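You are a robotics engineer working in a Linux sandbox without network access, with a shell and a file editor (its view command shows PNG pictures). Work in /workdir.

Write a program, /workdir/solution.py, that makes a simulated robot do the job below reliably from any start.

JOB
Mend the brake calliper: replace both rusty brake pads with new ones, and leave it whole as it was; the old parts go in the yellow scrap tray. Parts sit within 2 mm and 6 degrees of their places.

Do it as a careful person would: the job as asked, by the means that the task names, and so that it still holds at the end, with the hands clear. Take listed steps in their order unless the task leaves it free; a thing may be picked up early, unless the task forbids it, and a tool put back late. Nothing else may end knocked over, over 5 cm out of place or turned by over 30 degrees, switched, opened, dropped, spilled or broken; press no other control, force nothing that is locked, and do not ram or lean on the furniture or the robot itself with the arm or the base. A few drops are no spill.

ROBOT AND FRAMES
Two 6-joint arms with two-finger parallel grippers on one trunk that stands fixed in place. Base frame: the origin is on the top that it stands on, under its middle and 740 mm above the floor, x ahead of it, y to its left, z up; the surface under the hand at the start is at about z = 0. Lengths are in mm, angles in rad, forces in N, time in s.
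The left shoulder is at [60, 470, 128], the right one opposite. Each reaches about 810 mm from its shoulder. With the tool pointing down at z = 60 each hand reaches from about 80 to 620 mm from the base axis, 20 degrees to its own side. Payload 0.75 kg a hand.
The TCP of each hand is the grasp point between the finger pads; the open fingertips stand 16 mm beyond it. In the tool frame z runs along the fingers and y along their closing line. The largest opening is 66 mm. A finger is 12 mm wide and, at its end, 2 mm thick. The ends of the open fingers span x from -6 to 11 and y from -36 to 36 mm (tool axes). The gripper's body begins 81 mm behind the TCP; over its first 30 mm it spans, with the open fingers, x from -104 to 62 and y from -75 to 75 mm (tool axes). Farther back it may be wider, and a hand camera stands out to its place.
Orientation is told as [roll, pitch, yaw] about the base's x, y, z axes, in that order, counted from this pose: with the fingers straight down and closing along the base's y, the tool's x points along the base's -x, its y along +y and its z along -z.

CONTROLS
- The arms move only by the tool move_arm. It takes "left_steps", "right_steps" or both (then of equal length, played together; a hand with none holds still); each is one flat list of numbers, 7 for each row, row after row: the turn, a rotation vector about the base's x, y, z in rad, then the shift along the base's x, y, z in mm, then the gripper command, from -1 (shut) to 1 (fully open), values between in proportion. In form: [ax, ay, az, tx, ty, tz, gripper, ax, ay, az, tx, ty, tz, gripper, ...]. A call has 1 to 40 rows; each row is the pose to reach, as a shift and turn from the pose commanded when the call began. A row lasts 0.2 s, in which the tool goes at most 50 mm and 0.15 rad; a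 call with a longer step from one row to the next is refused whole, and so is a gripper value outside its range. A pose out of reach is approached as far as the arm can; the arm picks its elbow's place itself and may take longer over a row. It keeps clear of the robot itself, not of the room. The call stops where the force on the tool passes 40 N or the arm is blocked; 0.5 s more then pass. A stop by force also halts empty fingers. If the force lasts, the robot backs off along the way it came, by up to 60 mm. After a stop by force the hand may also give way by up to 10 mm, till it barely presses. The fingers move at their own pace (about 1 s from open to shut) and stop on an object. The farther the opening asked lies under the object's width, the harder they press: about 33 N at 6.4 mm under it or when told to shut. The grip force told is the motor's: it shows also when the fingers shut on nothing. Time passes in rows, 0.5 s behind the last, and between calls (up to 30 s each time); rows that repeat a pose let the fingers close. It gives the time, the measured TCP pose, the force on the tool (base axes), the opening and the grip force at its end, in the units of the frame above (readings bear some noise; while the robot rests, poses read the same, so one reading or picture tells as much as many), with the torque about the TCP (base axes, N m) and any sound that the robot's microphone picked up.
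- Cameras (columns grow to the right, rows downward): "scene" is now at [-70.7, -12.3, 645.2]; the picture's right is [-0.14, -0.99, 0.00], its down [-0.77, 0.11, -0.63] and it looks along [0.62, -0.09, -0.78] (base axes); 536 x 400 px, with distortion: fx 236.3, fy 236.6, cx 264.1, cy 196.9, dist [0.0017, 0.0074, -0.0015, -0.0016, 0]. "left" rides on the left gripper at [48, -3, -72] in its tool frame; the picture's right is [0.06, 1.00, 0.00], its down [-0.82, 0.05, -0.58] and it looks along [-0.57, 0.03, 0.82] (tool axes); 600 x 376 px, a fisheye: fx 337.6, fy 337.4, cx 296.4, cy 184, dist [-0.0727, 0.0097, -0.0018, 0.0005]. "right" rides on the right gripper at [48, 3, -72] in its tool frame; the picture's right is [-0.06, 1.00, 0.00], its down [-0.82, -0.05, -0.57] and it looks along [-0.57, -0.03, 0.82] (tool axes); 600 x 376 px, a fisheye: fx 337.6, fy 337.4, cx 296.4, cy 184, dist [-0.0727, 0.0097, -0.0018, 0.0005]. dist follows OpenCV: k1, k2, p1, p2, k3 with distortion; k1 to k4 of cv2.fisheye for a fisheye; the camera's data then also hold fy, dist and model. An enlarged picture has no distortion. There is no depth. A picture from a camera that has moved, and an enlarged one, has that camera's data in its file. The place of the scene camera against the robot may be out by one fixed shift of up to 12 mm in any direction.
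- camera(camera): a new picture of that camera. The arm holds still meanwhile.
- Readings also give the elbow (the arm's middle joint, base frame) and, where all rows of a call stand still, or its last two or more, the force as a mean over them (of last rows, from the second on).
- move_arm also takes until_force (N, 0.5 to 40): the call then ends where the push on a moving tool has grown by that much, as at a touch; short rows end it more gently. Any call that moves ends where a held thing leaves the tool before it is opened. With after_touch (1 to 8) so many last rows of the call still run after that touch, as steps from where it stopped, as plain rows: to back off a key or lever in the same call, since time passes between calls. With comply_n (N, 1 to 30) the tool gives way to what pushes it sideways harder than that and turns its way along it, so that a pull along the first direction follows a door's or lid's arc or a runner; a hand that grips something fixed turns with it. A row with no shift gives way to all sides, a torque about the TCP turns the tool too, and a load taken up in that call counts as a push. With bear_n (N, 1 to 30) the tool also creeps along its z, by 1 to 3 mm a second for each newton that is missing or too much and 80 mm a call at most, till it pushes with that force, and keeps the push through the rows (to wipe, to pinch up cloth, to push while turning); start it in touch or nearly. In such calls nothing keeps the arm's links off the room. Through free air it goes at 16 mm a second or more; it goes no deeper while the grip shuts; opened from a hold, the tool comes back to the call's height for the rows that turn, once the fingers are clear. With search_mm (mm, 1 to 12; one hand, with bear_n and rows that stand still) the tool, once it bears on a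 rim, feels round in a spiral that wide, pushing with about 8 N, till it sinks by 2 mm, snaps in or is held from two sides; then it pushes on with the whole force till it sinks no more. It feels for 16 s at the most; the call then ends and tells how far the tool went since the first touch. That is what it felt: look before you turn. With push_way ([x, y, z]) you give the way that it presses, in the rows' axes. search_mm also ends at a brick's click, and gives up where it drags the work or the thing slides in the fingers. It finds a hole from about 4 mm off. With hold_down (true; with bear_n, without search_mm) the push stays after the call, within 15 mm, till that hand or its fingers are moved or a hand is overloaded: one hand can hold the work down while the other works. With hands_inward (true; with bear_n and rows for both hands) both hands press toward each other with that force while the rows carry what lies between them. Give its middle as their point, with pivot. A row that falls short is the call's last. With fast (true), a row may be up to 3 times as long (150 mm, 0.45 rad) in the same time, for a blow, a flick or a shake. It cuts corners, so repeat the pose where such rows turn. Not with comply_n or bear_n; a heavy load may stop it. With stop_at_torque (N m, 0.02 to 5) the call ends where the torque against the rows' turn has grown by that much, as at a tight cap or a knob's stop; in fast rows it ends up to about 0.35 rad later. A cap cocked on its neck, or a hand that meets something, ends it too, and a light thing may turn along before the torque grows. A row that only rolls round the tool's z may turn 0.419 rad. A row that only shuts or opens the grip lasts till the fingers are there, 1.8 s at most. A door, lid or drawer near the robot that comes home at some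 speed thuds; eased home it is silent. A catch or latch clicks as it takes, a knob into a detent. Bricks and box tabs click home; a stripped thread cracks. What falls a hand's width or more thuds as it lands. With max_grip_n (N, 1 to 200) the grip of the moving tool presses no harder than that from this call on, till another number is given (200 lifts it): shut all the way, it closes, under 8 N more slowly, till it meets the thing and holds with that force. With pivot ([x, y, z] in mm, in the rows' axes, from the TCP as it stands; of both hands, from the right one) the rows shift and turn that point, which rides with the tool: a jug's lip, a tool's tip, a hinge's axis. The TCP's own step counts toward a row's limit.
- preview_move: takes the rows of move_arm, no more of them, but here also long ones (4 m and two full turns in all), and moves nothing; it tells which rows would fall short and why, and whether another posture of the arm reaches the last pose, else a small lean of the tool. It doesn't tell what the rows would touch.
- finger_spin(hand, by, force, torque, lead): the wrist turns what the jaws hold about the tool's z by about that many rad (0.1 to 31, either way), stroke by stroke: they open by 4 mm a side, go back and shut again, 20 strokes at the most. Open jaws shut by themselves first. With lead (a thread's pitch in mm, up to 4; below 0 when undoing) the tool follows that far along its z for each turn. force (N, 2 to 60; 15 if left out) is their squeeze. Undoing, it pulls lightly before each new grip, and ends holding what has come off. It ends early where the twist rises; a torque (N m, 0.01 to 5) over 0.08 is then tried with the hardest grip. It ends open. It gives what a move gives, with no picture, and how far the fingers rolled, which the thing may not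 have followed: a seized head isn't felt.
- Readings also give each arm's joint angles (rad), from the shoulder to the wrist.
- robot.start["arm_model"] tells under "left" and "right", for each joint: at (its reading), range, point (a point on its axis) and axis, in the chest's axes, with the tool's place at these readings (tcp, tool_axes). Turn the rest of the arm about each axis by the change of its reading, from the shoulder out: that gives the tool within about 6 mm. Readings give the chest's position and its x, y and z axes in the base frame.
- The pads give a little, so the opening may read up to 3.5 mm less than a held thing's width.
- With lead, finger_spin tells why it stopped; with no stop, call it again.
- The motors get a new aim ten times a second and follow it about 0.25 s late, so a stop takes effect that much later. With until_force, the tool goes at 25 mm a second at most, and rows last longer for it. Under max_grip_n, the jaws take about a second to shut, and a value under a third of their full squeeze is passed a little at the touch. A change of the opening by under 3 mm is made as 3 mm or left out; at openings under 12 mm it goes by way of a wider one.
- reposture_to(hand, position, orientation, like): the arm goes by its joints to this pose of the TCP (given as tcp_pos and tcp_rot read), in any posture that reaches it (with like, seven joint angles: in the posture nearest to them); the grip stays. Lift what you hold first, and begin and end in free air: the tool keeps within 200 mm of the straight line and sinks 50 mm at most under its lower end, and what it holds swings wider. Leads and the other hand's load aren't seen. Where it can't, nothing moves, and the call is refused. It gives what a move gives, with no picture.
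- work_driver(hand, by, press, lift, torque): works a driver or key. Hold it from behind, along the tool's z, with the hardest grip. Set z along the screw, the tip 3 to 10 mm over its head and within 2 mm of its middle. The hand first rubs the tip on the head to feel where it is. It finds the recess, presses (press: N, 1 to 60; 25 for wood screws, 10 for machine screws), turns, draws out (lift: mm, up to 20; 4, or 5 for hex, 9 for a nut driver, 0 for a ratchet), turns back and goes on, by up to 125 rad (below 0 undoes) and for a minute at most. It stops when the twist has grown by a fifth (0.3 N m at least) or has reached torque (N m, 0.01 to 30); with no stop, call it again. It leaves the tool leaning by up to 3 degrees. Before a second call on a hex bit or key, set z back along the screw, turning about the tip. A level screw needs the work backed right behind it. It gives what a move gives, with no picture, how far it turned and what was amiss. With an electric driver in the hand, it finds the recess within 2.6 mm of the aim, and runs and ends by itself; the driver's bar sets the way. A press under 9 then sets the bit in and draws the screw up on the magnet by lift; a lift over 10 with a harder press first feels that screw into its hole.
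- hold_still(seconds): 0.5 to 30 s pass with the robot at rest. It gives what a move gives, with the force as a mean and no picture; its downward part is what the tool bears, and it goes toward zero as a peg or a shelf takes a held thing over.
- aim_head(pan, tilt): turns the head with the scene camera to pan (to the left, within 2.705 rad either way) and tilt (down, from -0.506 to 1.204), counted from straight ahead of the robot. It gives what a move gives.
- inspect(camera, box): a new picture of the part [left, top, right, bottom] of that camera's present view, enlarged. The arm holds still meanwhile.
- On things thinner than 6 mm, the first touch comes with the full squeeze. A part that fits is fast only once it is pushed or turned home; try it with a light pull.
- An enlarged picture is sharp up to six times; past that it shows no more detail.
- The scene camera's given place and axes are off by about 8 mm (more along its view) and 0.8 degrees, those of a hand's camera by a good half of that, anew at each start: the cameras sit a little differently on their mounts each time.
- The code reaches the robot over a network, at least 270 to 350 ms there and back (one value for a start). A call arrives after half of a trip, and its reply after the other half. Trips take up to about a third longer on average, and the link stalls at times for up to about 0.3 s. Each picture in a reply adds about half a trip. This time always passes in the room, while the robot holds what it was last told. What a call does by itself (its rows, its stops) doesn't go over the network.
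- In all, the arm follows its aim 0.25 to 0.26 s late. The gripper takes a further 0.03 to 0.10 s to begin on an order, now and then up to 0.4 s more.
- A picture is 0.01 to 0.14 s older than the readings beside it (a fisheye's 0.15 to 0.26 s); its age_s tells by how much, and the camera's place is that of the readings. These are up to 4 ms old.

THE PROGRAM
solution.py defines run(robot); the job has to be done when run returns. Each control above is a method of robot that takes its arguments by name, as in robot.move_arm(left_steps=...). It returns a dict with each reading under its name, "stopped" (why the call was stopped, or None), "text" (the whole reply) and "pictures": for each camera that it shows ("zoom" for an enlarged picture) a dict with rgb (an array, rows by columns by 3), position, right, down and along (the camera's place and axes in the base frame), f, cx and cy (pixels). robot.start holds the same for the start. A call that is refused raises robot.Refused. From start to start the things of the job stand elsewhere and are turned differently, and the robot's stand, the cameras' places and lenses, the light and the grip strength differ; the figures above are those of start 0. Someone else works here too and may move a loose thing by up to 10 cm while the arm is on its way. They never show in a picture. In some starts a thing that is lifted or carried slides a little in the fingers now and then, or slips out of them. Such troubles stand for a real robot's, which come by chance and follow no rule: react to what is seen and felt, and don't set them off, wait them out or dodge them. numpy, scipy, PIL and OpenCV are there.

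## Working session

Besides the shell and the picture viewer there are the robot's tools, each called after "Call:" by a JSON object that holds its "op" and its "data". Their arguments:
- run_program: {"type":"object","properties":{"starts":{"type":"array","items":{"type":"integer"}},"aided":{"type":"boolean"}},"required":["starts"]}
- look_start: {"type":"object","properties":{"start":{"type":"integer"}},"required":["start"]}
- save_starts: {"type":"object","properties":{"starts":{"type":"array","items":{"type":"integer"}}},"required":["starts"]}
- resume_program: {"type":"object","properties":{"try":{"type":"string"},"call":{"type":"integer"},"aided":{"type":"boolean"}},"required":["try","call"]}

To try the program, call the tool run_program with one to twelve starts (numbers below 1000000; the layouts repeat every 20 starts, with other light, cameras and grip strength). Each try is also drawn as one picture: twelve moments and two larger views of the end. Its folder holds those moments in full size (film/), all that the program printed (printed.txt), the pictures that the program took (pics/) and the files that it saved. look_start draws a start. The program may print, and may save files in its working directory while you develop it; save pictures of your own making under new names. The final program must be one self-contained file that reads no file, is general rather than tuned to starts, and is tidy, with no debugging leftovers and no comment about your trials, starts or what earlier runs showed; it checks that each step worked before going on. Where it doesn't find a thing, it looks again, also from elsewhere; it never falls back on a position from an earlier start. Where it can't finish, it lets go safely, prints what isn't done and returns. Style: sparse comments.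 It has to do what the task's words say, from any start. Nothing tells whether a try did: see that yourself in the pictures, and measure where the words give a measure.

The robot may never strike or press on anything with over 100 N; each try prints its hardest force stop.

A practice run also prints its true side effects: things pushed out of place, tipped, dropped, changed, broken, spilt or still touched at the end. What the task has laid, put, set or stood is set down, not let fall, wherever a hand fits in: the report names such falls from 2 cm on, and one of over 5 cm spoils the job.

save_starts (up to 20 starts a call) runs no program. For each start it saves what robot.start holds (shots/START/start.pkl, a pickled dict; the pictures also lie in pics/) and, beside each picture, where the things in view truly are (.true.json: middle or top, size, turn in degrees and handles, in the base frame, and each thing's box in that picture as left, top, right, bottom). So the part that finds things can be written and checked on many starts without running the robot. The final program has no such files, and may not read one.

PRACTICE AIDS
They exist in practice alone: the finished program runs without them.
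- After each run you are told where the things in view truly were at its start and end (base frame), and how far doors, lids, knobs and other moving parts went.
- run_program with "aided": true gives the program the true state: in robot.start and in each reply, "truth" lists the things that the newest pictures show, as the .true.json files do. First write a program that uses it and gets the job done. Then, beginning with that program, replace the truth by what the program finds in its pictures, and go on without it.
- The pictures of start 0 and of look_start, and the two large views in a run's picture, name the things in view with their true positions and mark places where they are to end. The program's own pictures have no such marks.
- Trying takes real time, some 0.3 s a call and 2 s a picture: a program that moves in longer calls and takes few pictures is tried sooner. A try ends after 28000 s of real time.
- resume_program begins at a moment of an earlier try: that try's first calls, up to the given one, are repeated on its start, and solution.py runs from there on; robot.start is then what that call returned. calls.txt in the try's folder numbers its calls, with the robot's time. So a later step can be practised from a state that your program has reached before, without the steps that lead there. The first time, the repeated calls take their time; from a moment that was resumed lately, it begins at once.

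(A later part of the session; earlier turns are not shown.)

```bash
cd /workdir && awk '/forced drop rusty pad 163/{f=1} f' runs/038_start183/log.txt | grep -v " push " | cut -c1-170 | head -58; echo; awk '/forced drop rusty pad 160/{f=1} f' runs/038_start167/log.txt | grep -v " push " | cut -c1-170 | head -28;  echo; awk '/forced drop rusty pad 97/{f=1} f' runs/038_start175/log.txt | grep -v " push " | cut -c1-170 | head -24
```

```text
!! forced drop rusty pad 163 49
   TROUBLE 163 the held thing left the tool 
== recover 163
== scrap 167
 169 l calliper True 0.50 0.50 tip [  2.   35.4 145.7] F [  2.  -14.5   2.8] w 65.8
 169 make_out left rusty pad [149.9 -75.9   0. ] True [151.9 -76.6  69.5] [-25.8  -7.8  11.9] None [0.61, 0.64]
== pick_up 169
   stray grasp 20 [144.3 -58.  101.2] [   7.7  -17.  -177.7] room 3.1
 171 l calliper True 0.58 0.58 tip [ -4.9  16.  148.6] F [  2.5 -13.4   1.5] w 29.7
   172 rusty pad 0.69 at [151.7 -77.4  68.1] [-25.9  -7.3  11.9]
 175 l calliper True 0.55 0.54 tip [ -4.6  13.7 120.5] F [-1.9  7.4 -1.6] w 29.7
   176 rusty pad 0.42 0.59 0.23 at [149.4 -77.9  68.2] [-26.6  -0.3  10.2]
 178 l calliper True 0.52 0.52 tip [ -0.7  14.1 120.8] F [-1.8  5.9 -0.7] w 29.7
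   179 rusty pad 0.58 0.58 0.31 at [149.4 -78.2  68. ] [-26.7  -0.4  10.3]
 192 l calliper True 0.47 0.47 tip [ -1.2  13.  105.8] F [ 0.2 -6.1 -2.1] w 29.7
   193 rusty pad 0.56 0.56 0.45 at [149.5 -78.5  68.2] [-27.2  -0.3  10.7]
   201 rusty pad 0.62 0.46 0.46 0.17 0.13 0.16 0.11 0.11 0.08 0.11 0.06 0.05 at [-1.1 -0.5 64.3] [  -1.6  -31.7 -174. ] in hand [ -1.3   9.  -32.1] [8.7 1.6 3.3]
   freed 208 [ 1.6 -2.2 58.4]
   209 rusty pad 0.68 0.56 0.05 0.10 0.06 0.21 0.06 0.16 0.10 0.07 0.24 0.04 at [  0.8  -7.  124.8] [-22.3   1.5   3.4] in hand [ -1.4  13.2 -31.1] [  -2.1   14.9 -176. ]
 211 l scrap tray True 0.98 tip [ -0.2  42.2 162.4] F [-0.3 -5.2  0.1] w 19.6
== lay 211
 213 l scrap tray True 0.98 tip [  0.6 -32.6 102.7] F [ 0.3 -1.1  2.5] w 19.6
   TROUBLE 213 the rusty pad is not where it was 0.49 0.30 0.08 0.15 0.06 0.27 0.05 0.21 0.03 0.20 0.04 0.07
== recover 213
== scrap 216
 218 l scrap tray True 0.98 tip [ -1.2  43.9 150.2] F [-0.8  0.3 -4.2] w 19.6
== lay 218
 220 l scrap tray True 0.98 tip [  1.  -36.1  99.7] F [ 1.4 -0.3  1.8] w 19.6
   TROUBLE 220 the rusty pad is not where it was 0.51 0.33 0.33 0.30 0.10 0.32 0.10 0.21 0.08 0.21 0.02 0.10
== recover 220
== scrap 223
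 225 l scrap tray True 0.99 tip [ -0.2  43.2 152.4] F [-0.6  0.2 -5. ] w 19.6
== lay 225
 227 l scrap tray True 0.98 tip [  1. -36. 101.] F [ 0.3 -0.1  2.7] w 19.6
   TROUBLE 227 the rusty pad is not where it was 0.51 0.32 0.09 0.30 0.06 0.22 0.06 0.21 0.04 0.21 0.03 0.09
== recover 227
== scrap 230
 232 l scrap tray True 0.98 tip [  0.2  41.8 153.3] F [-1.2 -0.7 -4.7] w 19.6
== lay 232
 234 l scrap tray True 0.98 tip [  0.5 -36.1 101.8] F [ 0.5 -0.5  2. ] w 19.6
   TROUBLE 234 the rusty pad is not where it was 0.50 0.31 0.09 0.32 0.06 0.20 0.06 0.21 0.03 0.21 0.01 0.09
== recover 234
== scrap 237
 239 l scrap tray True 0.99 tip [  0.1  42.9 152.9] F [-1.3  0.1 -4.6] w 19.6
== lay 239
 241 l scrap tray True 0.98 tip [  1.5 -36.6 102.7] F [ 1.3 -0.1  2.9] w 19.6
   TROUBLE 241 the rusty pad is not where it was 0.51 0.32 0.08 0.32 0.06 0.22 0.08 0.21 0.05 0.21 0.03 0.08
== recover 241
== scrap 244
 246 l scrap tray True 0.99 tip [  0.9  42.6 153.8] F [-2.2  0.8 -5. ] w 19.6
== lay 246
 248 l scrap tray True 0.98 tip [  1.7 -37.9 101.9] F [ 0.1 -1.4  2.2] w 19.6
   248 rusty pad 0.53 0.33 0.33 0.15 0.07 0.23 0.08 0.22 0.04 0.22 0.05 0.09 at [  2.1 -57.6  74.7] [   0.7  -44.  -170.8] in hand [ -0.3   9.4 -32.3] [9.1 0.9 2.9]
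 257 l scrap tray True 0.97 tip [ -1.8 -11.2 151.6] F [-0.8  7.2 -3.5] w 66.0
 257 make_out left rusty pad [126.5  90.3   0. ] True [127.   89.3  13.8] [-91.4  -2.2   1.8] scrap tray [0.85, 0.86]
== fit_pad 257
 260 r pad stand True 0.41 0.83 tip [ 7.  19.8 91.6] F [ 0.9 -0.8  2.8] w 32.8
   260 new pad 0.80 at [ 0.  29.2  6.1] [  -0.1    4.1 -179.9]

!! forced drop rusty pad 160 47
   TROUBLE 160 the held thing left the tool 
== recover 160
== scrap 164
 166 l scrap tray True 0.90 tip [ -0.   76.6 161. ] F [ 5.4 -7.4  0.2] w 65.9
 166 l calliper True 0.90 0.53 0.53 tip [-20.4 142.2 155. ] F [ 5.4 -7.4  0.2] w 65.9
 166 make_out left rusty pad [273.  82.   0.] True [281.4  60.8   9. ] [-85.7  -2.6   3.4] None [0.65, 0.66]
== pick_up 166
   stray grasp 20 [278.6 101.7   6.3] [  -0.6   -0.  -176.1] room 3.4
 168 l scrap tray True 0.88 tip [-1.8 95.7 61.2] F [ 1.2 -0.7  2.8] w 30.0
 168 l calliper True 0.88 0.44 0.39 0.39 tip [-18.3 123.2  57. ] F [ 1.2 -0.7  2.8] w 30.0
   169 rusty pad 0.68 at [282.8  60.3   9.9] [-90.2  -3.5   2.8]
 175 l scrap tray True 0.89 tip [-3.7 99.1 28.6] F [-1.4 -0.8 -4.1] w 30.0
 175 l calliper True 0.89 0.41 0.37 0.37 tip [-16.  119.7  24.2] F [-1.4 -0.8 -4.1] w 30.0
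   176 rusty pad 0.52 0.53 0.06 at [282.5  60.4   9.7] [-90.1  -2.7   3.2]
 180 l scrap tray True 1.00 tip [-2.7 97.9 13.3] F [-3.1  3.9  0. ] w 30.0
 180 l calliper True 1.00 0.37 0.34 0.35 tip [-16.2 120.7   9.7] F [-3.1  3.9  0. ] w 30.0
   181 rusty pad 0.36 0.36 0.08 at [282.4  60.    9.1] [-90.3  -2.5   3.3]
   TROUBLE 187 the rusty pad is not where it was 0.23 0.23 0.25 0.00 0.27 0.00 0.21 0.00 0.25 0.05 0.08 0.35
== recover 187
== scrap 190
 192 l scrap tray True 1.00 tip [ -1.8 -42.2 160.2] F [ 3.8 -6.1  1.1] w 19.5
== lay 192
 194 l scrap tray True 0.70 tip [  0.9 -56.2  81.8] F [-0.4 -0.7  0.8] w 19.5
   194 rusty pad 0.91 at [  0.4 -13.9  88.2] [   1.5 -128.   124.9] in hand [-0.8 42.4  5.9] [   2.  -127.3  125.8]
 206 l scrap tray True 0.74 tip [ -2.3 -78.5 153.9] F [ 4.5 -3.5  1.5] w 65.5
 206 make_out left rusty pad [275.3 237.1   0. ] True [274.6 211.1  10.9] [-91.1   1.    0.3] scrap tray [0.81, 0.81]
== scrap 206

!! forced drop rusty pad 97 36
   TROUBLE 97 the held thing left the tool 
== recover 97
== scrap 101
 103 l calliper True 0.43 0.43 0.43 tip [  1.8  48.6 152.4] F [ 2.3 -5.7  0.8] w 65.6
 103 make_out left rusty pad [244.8  84.2   0. ] True [247.7  88.   51.8] [  26.1    1.5 -177.8] calliper [0.56, 0.7]
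 105 l calliper True 0.65 tip [ -6.4   8.8 135.6] F [ 2.9 -1.5  4. ] w 32.6
   105 rusty pad 0.75 at [ 4.3 10.8 50.9] [  26.     1.5 -177.9]
 109 l calliper True 0.59 0.59 tip [ -9.    7.5 107.1] F [-1.4  1.6  0.5] w 32.6
   109 rusty pad 0.72 at [ 4.5 11.1 51.6] [  26.4    1.1 -177.7]
 112 l calliper True 0.56 0.57 tip [ -8.    9.7 108.1] F [-1.6  2.6 -1. ] w 32.6
   112 rusty pad 0.73 at [ 4.3 10.8 50.8] [  25.9    1.6 -178. ]
 120 l calliper True 0.51 0.51 tip [-7.9  8.6 86.3] F [-1.6  7.5 -1.9] w 32.6
   120 rusty pad 0.73 at [ 4.2 10.8 50.9] [  25.9    1.1 -177.9]
 122 l calliper True 0.50 0.50 tip [-2.5  8.7 87.9] F [ 0.4  5.  -0.5] w 19.7
   TROUBLE 122 the rusty pad is not where it was 0.18 0.32 0.31 0.27 0.15 0.38 0.10 0.10 0.13 0.11 0.08 0.12
== recover 122
== scrap 125
 127 l scrap tray True 0.96 tip [ -4.7  38.8 158.5] F [ 2.5 -4.5  0.8] w 19.7
== lay 127
 129 l scrap tray True 0.95 tip [  5.5  31.2 120.6] F [ 2.2 -1.9  2.7] w 19.7
   129 rusty pad 0.23 0.88 at [ 6.8 13.6 88.7] [   2.3  -47.  -172.9] in hand [ -1.3  -7.2 -35.8] [-10.    1.5  -0.4]
 131 l scrap tray True 0.97 tip [ -0.8  28.8 109. ] F [1.5 1.7 2.2] w 19.7
   131 rusty pad 0.85 at [ 0.3 11.5 76.7] [   1.7  -46.8 -173.3] in hand [ -1.3  -7.9 -35.8] [-10.2   1.5  -0.1]
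```

```bash
cd /workdir && wc -l src/*.py && cat src/60_job.py
```

```text
  140 src/10_geometry.py
   73 src/20_models.py
  256 src/30_vision.py
  214 src/40_arm.py
  179 src/50_bench.py
  617 src/60_job.py
 1479 total
# ---------------------------------------------------------------- the job

CLEAR, SINK = 140, 4


def raised(pose, height):
    return shift(Z * height) @ pose


def level(pose, point, axis, facing=None):
    """A level frame at a part's point, with that axis of the part; its y is turned to the side `facing`."""
    T = shift(apply(pose, point)) @ turn(Z * (np.arctan2(pose[1, axis], pose[0, axis]) - axis * np.pi / 2))
    return T if facing is None or T[:3, 1] @ facing > 0 else T @ HALF_TURN


def reachable(arm, places, holds):
    holds = [hold for hold in holds if all(arm.reaches(T @ hold) for T in places)]
    if not holds:
        raise Trouble(f'the work is out of the {arm.side} hand\'s reach')
    return holds


def aloft(arm, pose):
    """The pose at travelling height, drawn in towards the shoulder where the arm is too short for it."""
    top, inward = raised(pose, max(CLEAR - pose[2, 3], 0)), unit((arm.points[1] - pose[:3, 3]) * (1, 1, 0))
    options = (shift(inward * distance) @ top for distance in range(0, 50, 5))
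    return next((T for T in options if arm.posture(T, 0) is not None), top)


def leaning(*degrees):
    return [upright(lean) for lean in rad(degrees)]


def near(A, B, distance, angle):
    """Compares two poses of a pad at its middle."""
    error = offset(A @ shift(NEW_PAD.middle), B @ shift(NEW_PAD.middle))
    return norm(error[:3]) < distance and norm(error[3:]) < angle


def slid(pic, before, seen):
    """The pose of a pin that can only have slid and rolled in its holes: its depth is poorly seen."""
    eye = pic.pose[:3, 3]
    ways = np.c_[before[:3, 1], eye - apply(seen, HEAD)]
    along = np.linalg.lstsq(ways, eye - apply(before, HEAD), rcond=None)[0][0]
    return before @ shift(0, along, 0) @ turn(Y * rotvec(inv(before) @ seen)[1])


class Job(Bench):
    def station(self, arm, x, y, z):
        """A level frame that turns the arm's camera to its own side."""
        return shift(x, y, z) @ turn(Z * np.pi * (arm is self.left))

    def park(self, arm, aside=0):
        self.fly(arm, self.station(arm, 230, (430 + aside) * arm.outward, 200) @ upright())

    def choose(self, arm):
        for other in self.arms:
            if other is not arm and other.pose[1, 3] * other.outward < 370:
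                self.park(other)
        return arm

    def fly(self, arm, goal):
        here, q = arm.pose, arm.posture(goal)
        way = [aloft(arm, T) for T in (here, goal)]
        if q is not None and abs(q[5] - arm.q[5]) > 2:
            # The wrist may have to roll the long way round.
            way.insert(1, frame(arm.forward((q + arm.q) / 2)[0][:3, :3], (way[0] + way[1])[:3, 3] / 2))
        far = norm(offset(here, goal)[:2]) > 25 or norm(offset(here, goal)[5]) > 0.5
        arm.move(*[T for T in way if far and not any(np.allclose(T, end) for end in (here, goal))], goal)

    # -- looking

    def hover(self, arm, place, distance):
        """Bring the hand's camera over a place; False if it can't get there."""
        T = self.station(arm, *place)
        views = [T @ hold @ shift(0.3 * distance, 0, -distance) for hold in leaning(0, 10, 20)]
        view = next(filter(arm.reaches, views), None) if place[0] > 50 else None
        if view is not None:
            arm.grip = arm.grip if self.carried(arm) else 1.0
            self.fly(self.choose(arm), view)
        return view is not None

    def viewpoints(self):
        yield self.head
        for arm in self.arms:
            self.park(arm)
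        yield self.head
        for arm in self.arms:
            for y in (200, 0, 350):
                if self.hover(arm, (230, y * arm.outward, 0), 260):
                    yield arm

    def find(self, fixture):
        if not fixture.known and not any(self.spot(eye, fixture) for eye in self.viewpoints()):
            raise Trouble(f'the {fixture.name} was not found')

    def hiding_places(self, part):
        last = apply(part.last, part.body.middle) * [1, 1, 0]
        yield last
        for arm in self.arms:
            self.park(arm)
        pic = self.head.look(last + box(-200, 200, -200, 200, 0, 0))
        places = traces(pic, part.colour, self.scene(pic))
        yield from sorted(places[:8], key=lambda place: norm(place - last))[:4]
        yield from (last + 110 * way for way in (X, Y, -Y, -X))

    def locate(self, arm, part):
        """Look for a part that is not where it was, with either hand; False if it isn't seen."""
        if part.known:
            return True
        for place in self.hiding_places(part):
            for eye in (arm, *(other for other in self.arms if other is not arm)):
                if self.hover(eye, place, 150) and self.make_out(eye, part, place):
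                    return True
        return False

    def survey(self, arm, place):
        """A picture of a place on the bench; the fixtures around it are refitted."""
        pic = arm.look(place * (1, 1, 0) + box(-70, 70, -70, 70, 0, 60))
        for fixture in self.fixtures:
            if fixture.known and norm(fixture.pose[:2, 3] - place[:2]) < 60 + fixture.body.corners.max():
                self.track(arm, pic, fixture)
        return pic

    def make_out(self, arm, part, place, again=True):
        pic, pose = self.survey(arm, place), None
        if part is self.pin and norm(place - self.calliper.pose[:3, 3]) < 120:
            pose = self.measure(pic, part, self.pin_at(0), self.pin_places())
        if pose is None or not self.threaded(pose):
            pose = self.sight(pic, part, place)
        else:
            pose = slid(pic, self.pin_at(0), pose)
        if pose is None:
            return False
        middle = apply(pose, part.body.middle) * (1, 1, 0)
        if again and norm(middle - place) > 45 and self.hover(arm, middle, 150):
            return self.make_out(arm, part, middle, False)
        part.put(self.support(part, pose), pose)
        return True

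    def support(self, part, pose):
        """The fixture in which a part at this pose sits, if any."""
        if part is self.pin:
            return self.calliper if self.threaded(pose) else None
        if self.tray.known and np.all(np.abs(apply(inv(self.tray.pose) @ pose, part.body.points)) < (68, 90, 65)):
            return self.tray
        for fixture, slots in ((self.calliper, PAD_SEATS), (self.stand, STAND_SLOTS)):
            if fixture.known and any(near(pose, fixture.pose @ slot, 22, 0.6) for slot in slots):
                return fixture
        return None

    def check_part(self, arm, part, pic=None):
        pin = part is self.pin
        guesses = [part.pose @ (turn(Y * np.pi / 6) if pin else shift(0, 3.6, 0) @ HALF_TURN)]
        if pin and part.on is self.calliper:
            guesses += self.pin_places()
        if part.on is arm:
            swings = (0.3, -0.3, 0.6, -0.6, 0.9, -0.9, 1.2, -1.2, 1.5, -1.5)
            guesses += [arm.pose @ T @ part.at for T in (shift(0, 0, -5), *(turn(Y * a) for a in swings))]
        if pic is None or pin:
            pic = arm.look(part.corners())
        pose = self.measure(pic, part, part.pose, guesses)
        if pose is None:
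            raise Lost(part)
        if pin and self.threaded(part.pose):
            pose = slid(pic, part.pose if part.on is arm else self.pin_at(0), pose)
        if pin and part.on is not self.calliper:
            # The head looks the same every sixth of a turn.
            up = (-arm.pose[:3, 2] if part.on is arm else Z) @ pose[:3, :3]
            roll = np.arctan2(-up[0], up[2]) - np.pi / 12 * self.roll_side()
            pose = pose @ turn(Y * -np.pi / 3 * np.round(roll * 3 / np.pi))
        part.put(part.on, pose)

    def observe(self, arm, fixture, *parts):
        if fixture is None and parts[0].on is None:
            self.survey(arm, parts[0].corners().mean(0))
        pic = arm.look(np.vstack([t.corners() for t in (fixture, *parts) if t]))
        if fixture and not self.track(arm, pic, fixture):
            raise Lost(fixture)
        for part in parts:
            self.check_part(arm, part, pic)

    # -- handling

    def line_up(self, arm, goal, fixture, *parts, within=0.8, point=(0, 0, 0), speed=30):
        for _ in range(6):
            arm.settle(goal(), within, point, speed)
            self.observe(arm, fixture, *parts)
            if norm(apply(goal(), point) - apply(arm.pose, point)) < 1.5 * within:
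                return
        raise Trouble(f'the {arm.side} hand could not be lined up')

    def grasp(self, arm, part, goal, width):
        fixture = part.on
        arm.grip = (width + (13 if fixture else 10)) / 33 - 1
        self.fly(self.choose(arm), raised(goal(), 50))
        self.line_up(arm, lambda: raised(goal(), 50), fixture, part, within=6)
        self.line_up(arm, lambda: raised(goal(), 22), fixture, part, within=1.5, speed=10)
        try:
            self.line_up(arm, lambda: raised(goal(), 0 if fixture else 2 * SINK), fixture, part, speed=5)
        except Blocked:
            # This deep, the fingers are round the part and touch what it lies on.
            if norm(offset(arm.pose, goal())[:3]) > 5:
                raise
            arm.move(raised(arm.pose, 2), speed=2)
        if not fixture:
            arm.press(goal, -Z, 7, step=3)
        pose = part.pose
        arm.open(0)
        if abs(arm.opening - width) > max(3, width / 4):
            raise Trouble(f'the {part.name} was not gripped')
        part.put(arm, pose)
        self.observe(arm, fixture, part)

    def lift(self, arm, part, height):
        top = raised(arm.pose, height)
        if arm.press(lambda: top, Z, 14, step=10) > 5:
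            raise Trouble(f'the {part.name} does not come out')

    def release(self, arm, part, fixture, rise):
        pose = part.pose
        arm.open(arm.opening + 12)
        part.put(fixture, pose)
        arm.move(raised(arm.pose, rise), speed=10)

    def lay(self, arm, part, fixture, spot):
        """Set the held part down on spot(), as flat as the hand's lean allows."""
        def goal(height, hold):
            T = spot() @ hold @ part.at
            toppled, lowest = T[:2, 3] + 25 * unit(T[:2, 2]), apply(T, part.body.points)[:, 2].min()
            return shift(spot()[:3, 3] - np.r_[toppled, lowest - height]) @ spot() @ hold

        def merit(hold):
            # A pad that is let go too upright stays standing on its edge.
            slope = (hold @ part.at)[2, 1]
            flat = -abs(slope) if part is self.pin else abs(slope + 0.09)
            return flat + 0.1 * min(self.room(hand_model(), goal(0, hold), part), 8)

        holds = reachable(arm, [raised(spot(), height) for height in (10, 50)], leaning(*range(-20, 41, 10)))
        hold = max(holds, key=merit)
        self.fly(arm, goal(70, hold))
        self.line_up(arm, lambda: goal(70, hold), fixture, part, within=8)
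        arm.settle(goal(15, hold), 3, speed=15)
        arm.press(lambda: goal(-4 if fixture else -10, hold), -Z, 2, step=4)
        self.release(arm, part, fixture, 50)
        part.lose()

    # -- parts that have fallen

    def lay_aside(self, part, taker):
        """Set a held part down on a free spot of the bench, where the taker reaches it."""
        def reached(place):
            return all(arm.reaches(raised(self.station(arm, *place), 30) @ hold)
                       for arm in {part.on, taker} for hold in leaning(0, 20))

        def space(place):
            return min(55, *(body.gap(apply(inv(T), [place + 5 * Z])) for body, T in self.obstacles(part)))

        grid = [(x, y * taker.outward, 0) for y in [*range(0, 340, 20), *range(-20, -200, -20)]
                for x in [*range(20, -150, -20), 40, 60]]
        places = [place for place in self.calliper.pose[:3, 3] * (1, 1, 0) + grid if place[0] > 120
                  and norm(place) > 170 and all(norm((place - arm.points[1])[:2]) > 290 for arm in self.arms)]
        place = next(filter(reached, sorted(places, key=space, reverse=True)), None)
        if place is None:
            raise Trouble(f'there is no place for the {part.name}')
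        spot = self.station(part.on, *place)
        self.lay(self.choose(part.on), part, None, lambda: spot)

    def pick_up(self, taker, part):
        """Take a stray part, by its ear or head if the fingers have room there, and with the taker if it can."""
        def goal(grip, side, hold):
            pose, (point, across, _) = part.pose, grips[grip]
            x = side * unit(np.cross(pose[:3, 1], Z) if part is self.pin else pose[:3, :3] @ across)
            y = unit(np.cross(Z, x))
            return frame(np.c_[x, y, np.cross(x, y)], apply(pose, point)) @ hold

        # To bring a part to its seat, the hand's camera has to be at the end that has the head or the ear.
        grips, end = (PIN_GRIPS, -part.pose[:3, 1]) if part is self.pin else (PAD_GRIPS, part.pose[:3, 2])
        back = max(t.corners()[:, 0].max() for t in self.fixtures if t.known) + 70
        holds = [turn(Z * yaw) @ hold for yaw in (0, -0.2, 0.2) for hold in leaning(12, 0, 25, -12, -25)]
        options = []
        for grip, hold, side in product(range(len(grips)), holds, (1, -1)):
            T, hand = goal(grip, side, hold), hand_model(grips[grip][2] + 10)
            backwards = T[:3, 0] @ end < -0.45
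            if T[2, 2] > -0.75 or backwards and grip == 0:
                continue
            room = min(1.5, *(self.room(hand, raised(T, height), part) for height in (3, 20)))
            beyond = max(apply(T, hand.points)[:, 0].max() - back, 0)
            for arm in self.arms:
                if room > -5 and all(arm.reaches(raised(T, height)) for height in (0, 60, CLEAR - T[2, 3])):
                    cost = (grip > 0) + 0.5 * backwards + 2 * (arm is not taker) + 1.2 * part.tried.count((arm, grip))
                    options.append((room - cost - 0.03 * beyond, arm, grip, side, hold))
        if not options:
            part.lose()
            raise Trouble(f'the {part.name} cannot be got at')
        _, arm, grip, side, hold = max(options, key=lambda option: option[0])
        part.tried.append((arm, grip))
        self.grasp(arm, part, lambda: raised(goal(grip, side, hold), -SINK), grips[grip][2])
        part.tried.clear()
        self.free(arm, part)
        self.observe(arm, None, part)

    def free(self, arm, part):
        """Lift a stray part, first drawing it out from under whatever is in the way."""
        def headroom(way):
            path = np.r_[[way / 2 + 7 * Z], way + np.outer((8, 16, 25, 35, 45), Z)]
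            points = (held + path[:, None]).reshape(-1, 3)
            gaps = [body.gap(apply(inv(T), points)) for body, T in self.obstacles(part) if body is not TRAY]
            return min(1, *gaps, self.room(hand_model(), shift(way) @ arm.pose, part) + 5) - 0.05 * norm(way)

        fingertips = Body(fingers(arm.opening, 0, 30, BLACK))
        held = np.r_[apply(part.pose, part.body.points), apply(arm.pose, fingertips.points)]
        way = max([0 * X, *(d * turn(Z * k * np.pi / 4)[:3, 0] for d in (15, 30) for k in range(8))], key=headroom)
        if way.any():
            arm.move(raised(arm.pose, 5), shift(way + Z * 8) @ arm.pose, speed=4)
        self.lift(arm, part, 56)

    def straighten(self, arm, pad, seat):
        """Swing a pad upright between the fingers: hook its lower edge under the housing and wipe it up the side."""
        def hold_at(flipped):
            over = level(self.calliper.pose @ seat, EAR, 0, -Y if flipped else Y)
            return reachable(arm, [over, raised(over, 61)], leaning(10, 15, 20, 25, 30, 0, -10, -20, -30))[0]

        def goal(y, z, swing=0):
            T = hold @ turn(Y * swing) @ pad.at
            edge = apply(T, pad.body.points[pad.body.points[:, 2] < 3]).max(0)
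            return self.calliper.pose @ shift(-T[0, 3], y - edge[1], z - edge[2]) @ hold

        hold, up = hold_at(False), hold_at((upright() @ pad.at)[0, 0] * seat[0, 0] < 0)[2, :3]
        swing = np.arctan2(np.cross(pad.at[:3, 2], up)[1], pad.at[:3, 2] @ up)
        if swing < 0 or goal(-32, 28)[2, 3] < 15 or pad.tried.count('swing') > 1:
            return
        pad.tried.append('swing')
        self.fly(self.choose(arm), goal(-40, 80))
        self.line_up(arm, lambda: goal(-40, 80), self.calliper, pad, within=4)
        self.line_up(arm, lambda: goal(-32, 28), self.calliper, pad, within=1.2, speed=8)
        hooked = goal(-21.5, 28)
        arm.move(hooked, raised(hooked, max(52 - hooked[2, 3], 0)), goal(-25, 50, swing + 0.15), speed=2.5)
        pad.at = turn(Y * swing) @ pad.at
        arm.move(shift(-Y * 10) @ arm.pose, shift(0, -14, 50) @ arm.pose, speed=8)
        self.observe(arm, self.calliper, pad)

    def retrieve(self, arm, part, seat=None):
        """See that a part sits in a fixture, or else is held by this arm so that it can be brought to the seat."""
        def by_handle():
            return part.on is arm and norm(apply(part.at, HEAD if part is self.pin else EAR)) < 12

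        def fit_to_go():
            if seat is None:
                return part.on is arm
            hand = self.calliper.pose @ seat @ inv(part.at)
            reached = all(arm.posture(raised(hand, height), 0.02) is not None for height in (0, 60))
            return by_handle() and hand[2, 2] < -0.72 and reached

        for _ in range(5):
            for _ in range(2):
                if part is not self.pin and by_handle() and not fit_to_go():
                    self.straighten(arm, part, seat)
            if part.on in self.arms and not fit_to_go():
                self.lay_aside(part, arm)
            if not self.locate(arm, part):
                raise Trouble(f'the {part.name} was not found')
            if part.on:
                return
            self.pick_up(arm, part)
        raise Trouble(f'the {part.name} could not be picked up')

    # -- the pin

    def pin_at(self, out):
        return self.calliper.pose @ PIN_SEAT @ shift(0, -out, 0)

    def pin_places(self):
        return [self.pin_at(out) @ turn(Y * roll) for out in (0, 14, 28, 42) for roll in (0, np.pi / 6)]

    def pin_out(self):
        return -(inv(self.pin_at(0)) @ self.pin.pose)[1, 3]

    def threaded(self, pose):
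        T = inv(self.pin_at(0)) @ pose
        x, y, z = apply(T, POINT)
        return y > 2 and np.hypot(x, z) < 6 and T[1, 1] > 0.9

    def pin_goal(self, out):
        return self.pin_at(out) @ inv(self.pin.at)

    def slide_pin(self, out, limit):
        def slipping():
            self.check_part(self.right, self.pin)
            return abs(inv(self.pin.at)[1, 3] - gripped) > 4

        way, gripped = self.calliper.pose[:3, 1] * np.sign(self.pin_out() - out), inv(self.pin.at)[1, 3]
        return self.right.press(lambda: self.pin_goal(out), way, limit, slipping, until='snap')

    def roll_side(self):
        """The way that the pin is let tip onto a flat: the hand has to lean the other way to put it back."""
        return 1 if self.calliper.pose[0, 3] > 220 else -1

    def remove_pin(self):
        arm, pin = self.choose(self.right), self.pin
        self.find(self.rest)
        if not self.locate(arm, pin):
            raise Trouble('the pad pin was not found')
        if pin.on is self.calliper:
            def head():
                return raised(level(self.pin_at(self.pin_out()), HEAD, 1), -4.5)
            places = head(), raised(head(), 65), self.rest.pose @ PIN_ON_REST
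            hold = reachable(arm, places, leaning(10, 5, 15, 20, 25))[0]
            self.grasp(arm, pin, lambda: head() @ hold, 12)
            # The arm is let relax as soon as the pin is past its tight stretch.
            for out in (22, 56):
                if self.pin_out() < out and self.slide_pin(out, 34) > 4:
                    raise Trouble('the pin does not come out')
            self.observe(arm, self.calliper, pin)
        if pin.on in self.arms or pin.pose[2, 3] > 30:
            self.retrieve(arm, pin, inv(self.calliper.pose) @ self.rest.pose @ PIN_ON_REST)
        if pin.on is not arm:
            return

        def goal(height):
            return raised(self.rest.pose @ PIN_ON_REST @ turn(Y * 0.1 * self.roll_side()) @ inv(pin.at), height)
        self.fly(self.choose(arm), shift(Y * 20) @ goal(70))
        self.observe(arm, self.rest, pin)
        self.line_up(arm, lambda: goal(30), self.rest, pin, within=4, speed=20)
        self.line_up(arm, lambda: goal(6), self.rest, pin, within=1.2, speed=6)
        arm.press(lambda: goal(-2), -Z, 3, step=3)
        self.release(arm, pin, self.rest, 30)
        pin.at = pin.at @ shift(2.8 * self.roll_side(), 0, -0.7) @ turn(Y * (np.pi / 6 - 0.1) * self.roll_side())
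        self.observe(arm, self.rest, pin)

    def fit_pin(self):
        arm, pin = self.right, self.pin
        self.find(self.rest)
        self.retrieve(self.choose(arm), pin, PIN_SEAT)
        if pin.on is self.rest:
            def head():
                return raised(level(pin.pose, HEAD, 1), -3.2)
            seat = self.pin_at(0) @ inv(pin.pose) @ head()
            hold = reachable(arm, [seat, raised(seat, 65), head()], leaning(10, 5, 15, 20, 25))[0]
            self.grasp(arm, pin, lambda: head() @ hold, 12)
            arm.move(raised(arm.pose, 20), speed=8)
        if pin.on is arm:
            self.fly(self.choose(arm), raised(self.pin_goal(64), 20))
            for out, within in ((60, 2), (51, 0.6)):
                self.line_up(arm, lambda: self.pin_goal(out), self.calliper, pin, within=within,
                             point=apply(pin.at, POINT), speed=8)
            if self.slide_pin(32, 8) > 2:
                raise Trouble('the pin does not enter its hole')
            self.observe(arm, self.calliper, pin)
            self.slide_pin(-2.5, 32)
            self.observe(arm, self.calliper, pin)
            self.release(arm, pin, self.calliper, 30)
            self.observe(arm, self.calliper, pin)
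        for _ in range(3):
            if self.pin_out() > 1:
                self.push_pin()
        if self.pin_out() > 1.5:
            raise Trouble('the pin is not home')

    def push_pin(self):
        """Press on the pin's head with the sides of the fingers, for as long as they stay on it."""
        def behind(out):
            return self.pin_at(out) @ shift(2.5, -22, -5.5)

        def astray():
            return norm((inv(behind(0)) @ arm.pose)[[0, 2], 3]) > 6

        arm, start, way = self.right, self.pin_out() + 6, self.calliper.pose[:3, 1]
        hold = reachable(arm, [behind(0), raised(behind(0), 30)], leaning(20, 15, 25, 10))[0]
        arm.grip = 5 / 33 - 1
        self.fly(arm, raised(behind(start), 25) @ hold)
        for up, within in ((25, 2), (0, 1)):
            self.line_up(arm, lambda: raised(behind(start), up) @ hold, self.calliper, within=within)
        home = self.pin.pose @ shift(0, self.pin_out(), 0)
        self.pin.lose()
        arm.press(lambda: behind(-4) @ hold, way, 32, astray, until='snap')
        out = max(-(inv(behind(0)) @ arm.pose)[1, 3], 0)
        self.pin.put(self.calliper, home @ shift(0, -out, 0))
        arm.move(shift(-5 * way) @ arm.pose, speed=4)
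        arm.grip = -0.2
        arm.move(raised(arm.pose, 18), raised(behind(out - 10), 32) @ hold, speed=10)
        self.observe(arm, self.calliper, self.pin)

    # -- the pads

    def seated(self, pad, seat, within=2):
        return pad.known and near(pad.pose, self.calliper.pose @ seat, within, rad(5))

    def draw_pad(self, arm, pad, *places):
        def ear():
            return raised(level(pad.pose, EAR, 0, -arm.outward * Y), -SINK)
        fixture = pad.on
        hold = reachable(arm, [ear(), raised(ear(), 65), *places], leaning(10, 15, 20, 25, 30))[0]
        self.grasp(arm, pad, lambda: ear() @ hold, 20)
        self.lift(arm, pad, 25 if fixture is self.stand else 56)
        self.observe(arm, fixture, pad)

    def scrap(self, pad):
        arm, tray = self.left, self.tray
        self.find(tray)
        if not self.locate(arm, pad):
            return
        self.retrieve(arm, pad)
        if pad.on is tray:
            return
        if pad.on is not arm:
            self.draw_pad(arm, pad)
        # From close by the tray's ends are out of view.
        if self.hover(arm, tray.pose[:3, 3], 150) and not self.track(arm, arm.look(), tray, 0.72):
            tray.lose()
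            self.find(tray)
        y = 36 if pad is self.old[0] else -36
        self.lay(self.choose(arm), pad, tray, lambda: level(tray.pose, (0, 0, 4), 0, -Y) @ shift(0, y, 0))
        if self.locate(arm, pad) and pad.on is not tray:
            raise Trouble('the rusty pad is not in the tray')

    def fit_pad(self, seat):
        arm, flip = self.right, seat @ inv(PAD_SEATS[0])
        self.find(self.stand)
        done = [pad for pad in self.new if pad.on is self.calliper and any(self.seated(pad, T) for T in PAD_SEATS)]
        if any(self.seated(pad, seat) for pad in done):
            return
        pad = max((pad for pad in self.new if pad not in done),
                  key=lambda pad: pad.pose[:3, 1] @ flip[:3, 1] if pad.on is self.stand else 2 + (pad.on is arm))
        self.retrieve(arm, pad, seat)
        if pad.on is not arm:
            self.draw_pad(arm, pad, raised(level(self.calliper.pose @ seat, EAR, 0, Y), 61))
            self.retrieve(arm, pad, seat)

        def goal(y, z):
            return self.calliper.pose @ flip @ shift(0, y, z) @ inv(pad.at)
        self.fly(self.choose(arm), goal(-9, 100))
        for y, z, within in ((-9, 100, 2.5), (-10.5, 71, 0.8)):
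            self.line_up(arm, lambda: goal(y, z), self.calliper, pad, within=within, point=pad.at[:3, 3], speed=6)
        arm.press(lambda: goal(-10.6, 38.5), -Z, 11)
        self.observe(arm, self.calliper, pad)
        if self.seated(pad, seat, 3):
            self.release(arm, pad, self.calliper, 30)
            self.observe(arm, self.calliper, pad)
        if pad.on is arm or not self.seated(pad, seat):
            raise Trouble('the new pad does not go into its seat')

    # -- the whole

    def recover(self, trouble):
        """Note what has been lost, and bring the hands up clear of the work."""
        for arm in self.arms:
            arm.wait()
            for part in self.carried(arm):
                if arm.opening < 2:
                    part.lose()
            if self.pin.on is arm and self.threaded(self.pin.pose):
                if self.pin_out() < 24 or self.slide_pin(58, 12) > 6:
                    self.release(arm, self.pin, self.calliper, 30)
            if not self.carried(arm) and arm.grip < -0.9:
                arm.open(arm.opening + 12)
            if arm.pose[2, 3] < CLEAR:
                arm.move(aloft(arm, arm.pose), speed=8)
        thing = getattr(trouble, 'thing', None)
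        if thing is self.calliper:
            if self.hover(self.right, thing.pose[:3, 3], 220):
                self.spot(self.right, thing)
        elif thing and thing.known and thing.on not in self.arms:
            thing.lose()

    def persist(self, step, *args):
        trouble = None
        for _ in range(8):
            try:
                if trouble:
                    self.recover(trouble)
                return step(*args)
            except (Trouble, self.robot.Refused) as error:
                trouble = error
        raise Trouble(trouble)

    def prepare(self):
        for arm in self.arms:
            arm.grip = 0.0
            for aside in (0, 50, -50):
                self.park(arm, aside)
                if arm.calibrate(arm.look(apply(arm.pose, box(-15, 15, -35, 35, -20, 10)))):
                    break
        for fixture in self.fixtures:
            self.find(fixture)

    def mend(self):
        self.persist(self.prepare)
        self.persist(self.remove_pin)
        for pad in self.old[::-1]:
            self.persist(self.scrap, pad)
        for seat in PAD_SEATS[::-1]:
            self.persist(self.fit_pad, seat)
        self.persist(self.fit_pin)

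    def withdraw(self):
        for arm in self.arms:
            for part in self.carried(arm):
                self.lay_aside(part, arm)
            self.park(arm)

    def undone(self):
        pads = all(any(pad.on is self.calliper and self.seated(pad, T) for pad in self.new) for T in PAD_SEATS)
        pin = pads and self.pin.on is self.calliper and self.pin_out() < 1.5
        steps = {'rusty pads into the scrap tray': all(pad.on is self.tray for pad in self.old),
                 'new pads into the calliper': pads, 'pin back home': pin}
        return [step for step, done in steps.items() if not done]


def run(robot):
    job = Job(robot)
    for stage in (job.mend, lambda: job.persist(job.withdraw)):
        try:
            stage()
        except Trouble as trouble:
            print('Gave up:', trouble)
    print('Not done: ' + ', '.join(job.undone()) if job.undone() else 'Done.')
```

```bash
cd /workdir && cat src/50_bench.py
```

```text
# ---------------------------------------------------------------- what is where

class Thing:
    def __init__(self, name, body, colour, on=None, at=None):
        self.name, self.body, self.colour, self.on, self.at = name, body, colour, on, at
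        self.last, self.tried = None, []

    @property
    def known(self):
        return self.on.known if isinstance(self.on, Thing) else self.at is not None

    @property
    def pose(self):
        return self.at if self.on is None else self.on.pose @ self.at

    def put(self, on, pose):
        self.on, self.at = on, pose if on is None else inv(on.pose) @ pose

    def lose(self):
        self.last, self.on, self.at = self.pose, None, None

    def corners(self):
        return apply(self.pose, self.body.corners)


class Bench:
    """Keeps the things' places and the arms' joint offsets in one Kalman filter."""

    def __init__(self, robot):
        self.robot, self.head = robot, Head(robot)
        self.left, self.right = self.arms = Arm(robot, 'left'), Arm(robot, 'right')
        self.tray, self.calliper = Thing('scrap tray', TRAY, YELLOW), Thing('calliper', CALLIPER, GOLD)
        self.stand, self.rest = Thing('pad stand', STAND, WOOD), Thing('pin rest', REST, WOOD)
        self.pin = Thing('pad pin', PIN, STEEL, self.calliper, PIN_SEAT)
        self.old = [Thing('rusty pad', OLD_PAD, RUST, self.calliper, T) for T in PAD_SEATS]
        self.new = [Thing('new pad', NEW_PAD, RED, self.stand, T) for T in STAND_SLOTS]
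        self.fixtures, self.parts = [self.tray, self.calliper, self.stand, self.rest], [self.pin, *self.old, *self.new]
        self.slots = {item: slice(6 * k, 6 * k + 6) for k, item in enumerate([*self.arms, self.head, *self.fixtures])}
        self.covariance = np.diag(np.r_[np.tile(rad([1, 1, 1, 2.5, 2.5, 2.5]), 2), 15, 15, np.zeros(28)] ** 2)
        self.last_seen_from = {arm: arm.q for arm in self.arms}

    def carried(self, holder):
        return [part for part in self.parts if part.on is holder]

    def scene(self, pic, without=()):
        bodies = [(t.body, t.pose) for t in self.fixtures + self.parts if t.known and t not in without]
        bodies += [(finger_model(arm.opening, MASK), arm.pose) for arm in self.arms]
        return [(body, inv(pic.pose) @ pose) for body, pose in bodies]

    def obstacles(self, part):
        return [(t.body, t.pose) for t in self.fixtures + self.parts if t.known and t is not part]

    def room(self, hand, pose, part):
        """How far a hand model keeps off the bench and all on it but the part."""
        return min(min(body.gap(apply(inv(T) @ pose, hand.points)), hand.gap(apply(inv(pose) @ T, body.points[::5])))
                   for body, T in [(BENCH, np.eye(4)), *self.obstacles(part)])

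    def whole(self, thing):
        """What to look for: the stand is sought together with its pads."""
        parts = self.carried(thing) if thing is self.stand else []
        solids = [(apply(t.at, points), colour) for t in parts for points, colour in t.body.shape]
        return [thing, *parts], Body(thing.body.shape + solids) if parts else thing.body

    def refit(self, pic, thing, body, *start):
        """A fit of the whole; where that is poor, of the fixture alone, since its parts may have shifted in it."""
        best, parts = fit(pic, body, *start), body.shape[len(thing.body.shape):]
        if parts and best[1] < 0.55:
            T, share, noise = fit(pic, Body(thing.body.shape, [(points, MASK) for points, _ in parts]), *start)
            best = max(best, (T, share - 0.25, noise), key=lambda f: f[1])
        return best

    def place(self, thing, pose, by_head=False):
        """Start afresh with a fixture; a place from the head camera shares that camera's error."""
        thing.put(None, pose)
        k, head, C = self.slots[thing], self.slots[self.head], self.covariance
        C[k] = C[head] * by_head
        C[:, k] = C[:, head] * by_head
        C[k, k] += np.diag([6 if by_head else 30] * 2 + [1.5, 0.002, 0.002, 0.15]) ** 2

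    def spot(self, eye, thing):
        """Search a camera's view for a fixture."""
        (group, body), overview = self.whole(thing), eye.look()
        others = self.scene(overview, group)
        found = [search_level(overview, body, pose, rad(np.arange(0, 360, 30)), others)
                 for pose in blobs(overview, body, thing.colour, others)]
        for _, pose in sorted(found, key=lambda f: -f[0])[:3]:
            pic = eye.look(apply(pose, body.middle + 1.6 * (body.corners - body.middle)))
            others, fits = self.scene(pic, group), []
            for quarter in range(4):
                score, T = search_level(pic, body, pose, rad(np.arange(-40, 41, 10) + 90 * quarter), others, 14)
                T, share, _ = self.refit(pic, thing, body, inv(pic.pose) @ T, others, (8, 6, 4, 2.5, 1.5), (15, 0.05))
                fits.append((share + score, share, T))
            _, share, T = max(fits, key=lambda f: f[0])
            if share > 0.55:
                middle = on_level(pic, apply(T, body.middle), body.middle[2])
                pose = shift(middle) @ turn(Z * heading(pic.pose @ T)) @ shift(-body.middle)
                self.place(thing, pose, eye is self.head)
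                return True
        return False

    def update(self, arm, pic, thing, seen, noise):
        a, t = self.slots[arm], self.slots[thing]
        self.covariance[a, a] += np.diag((0.006 * (arm.q - self.last_seen_from[arm])) ** 2 + 0.001 ** 2)
        self.last_seen_from[arm] = arm.q

        def miss(x):
            expected = inv(arm.camera(arm.bias + x[a]) @ pic.aim) @ nudge(thing.pose, x[t])
            return offset(np.eye(4), inv(expected @ centred) @ seen @ centred)

        centred = shift(self.whole(thing)[1].middle)
        x, noise = np.zeros(len(self.covariance)), 4 * noise + np.diag(np.repeat([0.2, 0.003], 3) ** 2)
        for _ in range(2):
            r, H = miss(x), np.zeros((6, len(x)))
            for k in np.r_[a, t]:
                H[:, k] = (r - miss(x + 1e-5 * np.eye(len(x))[k])) / 1e-5
            gain = self.covariance @ H.T @ inv(H @ self.covariance @ H.T + noise)
            x = gain @ (r + H @ x)
        self.covariance -= gain @ H @ self.covariance
        for item, k in self.slots.items():
            if isinstance(item, Arm):
                item.bias = item.bias + x[k]
            elif item.at is not None:
                item.at = nudge(item.at, x[k])
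        pic.pose = arm.camera(arm.bias) @ pic.aim

    def track(self, arm, pic, thing, least=0.36):
        """Refit a fixture in a hand's picture; False if it isn't about where it was."""
        group, body = self.whole(thing)
        others, expected = self.scene(pic, group), inv(pic.pose) @ thing.pose
        T, share, noise = fit(pic, body, expected, others, (3, 2, 1.2, 0.7, 0.5), (5, 0.04))
        for reach, enough in ((25, 0.6), (55, 0.45)):
            if share < enough:
                wide = search(pic, body, expected, others, reach)[0]
                wide = self.refit(pic, thing, body, wide, others, (10, 7, 5, 3, 2, 1.2, 0.7, 0.5), (15, 0.08))
                T, share, noise = max((T, share, noise), (wide[0], wide[1] - 0.03, wide[2]), key=lambda f: f[1])
        moved = thing is not self.calliper and norm(offset(expected, T)[:3]) > 4
        if share < max(least, 0.48 * moved):
            return False
        if moved:
            self.place(thing, thing.pose)
        self.update(arm, pic, thing, T, noise)
        return True

    def measure(self, pic, part, pose, guesses):
        """The refitted pose of a pad or the pin, from where it was or else from the guesses."""
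        others, expected = self.scene(pic, [part, self.tray]), inv(pic.pose) @ pose
        sight, best = unit(apply(expected, part.body.middle)), (expected, 0.0)
        for depth in (0, -3, 3) if part is self.pin else (0,):
            T, share, _ = fit(pic, part.body, shift(sight * depth) @ expected, others, (3, 2, 1.2, 0.7, 0.5), (3, 0.05))
            best = max(best, (T, share - 0.01 * abs(depth)), key=lambda f: f[1])
        for guess in (pose, *guesses):
            if best[1] < 0.6:
                T = search(pic, part.body, inv(pic.pose) @ guess, others, 12, steps=17)[0]
                T, share, _ = fit(pic, part.body, T, others, (6, 4, 3, 2, 1.2, 0.7, 0.5), (8, 0.2))
                best = max(best, (T, share - 0.1), key=lambda f: f[1])
        still = part is not self.pin and norm(offset(expected, best[0])[:3]) < 2
        return pic.pose @ best[0] if best[1] > (0.32 if still else 0.42) else None

    def sight(self, pic, part, place):
        """The pose of a part that lies anyhow near a place, or None."""
        if part is self.pin:
            step, spread, tilts = 10, (4, 0.03), [turn(X * -0.08) @ turn(Y * np.pi / 6)]
        else:
            step, spread, tilts = 20, (15, 0.3), [turn(X * a) for a in rad([90, -90, 50, -50, 125, -125, 0])]
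        yaws = rad(np.arange(0, 360, step))
        attitudes = [turn(Z * yaw) @ T @ shift(-part.body.middle) for yaw in yaws for T in tilts]
        others, fits = self.scene(pic, [part, self.tray]), [(0, 0, None)]
        for trace in [p for p in traces(pic, part.colour, others) if norm((p - place)[:2]) < 110][:3]:
            found = [search(pic, part.body, inv(pic.pose) @ shift(trace) @ T, others, 30, 32, 25) for T in attitudes]
            for T, _ in sorted(found, key=lambda f: -f[1])[:len(found) // 6]:
                T, share, _ = fit(pic, part.body, T, others, (8, 6, 4, 3, 2, 1.2, 0.7, 0.5), spread)
                shown = pic.inside(pic.project(apply(T, outline(part.body, T, others)[0]))).sum()
                share *= min(2 * shown / max(len(outline(part.body, T, ())[0]), 1), 1)
                colour = search(pic, part.body, T, others, 1, steps=3)[1]
                fits.append((share + (glint(pic, T) if part is self.pin else colour), share, pic.pose @ T))
        score, share, pose = max(fits, key=lambda f: f[0])
        return pose if share > 0.42 and score > 0.7 else None
```

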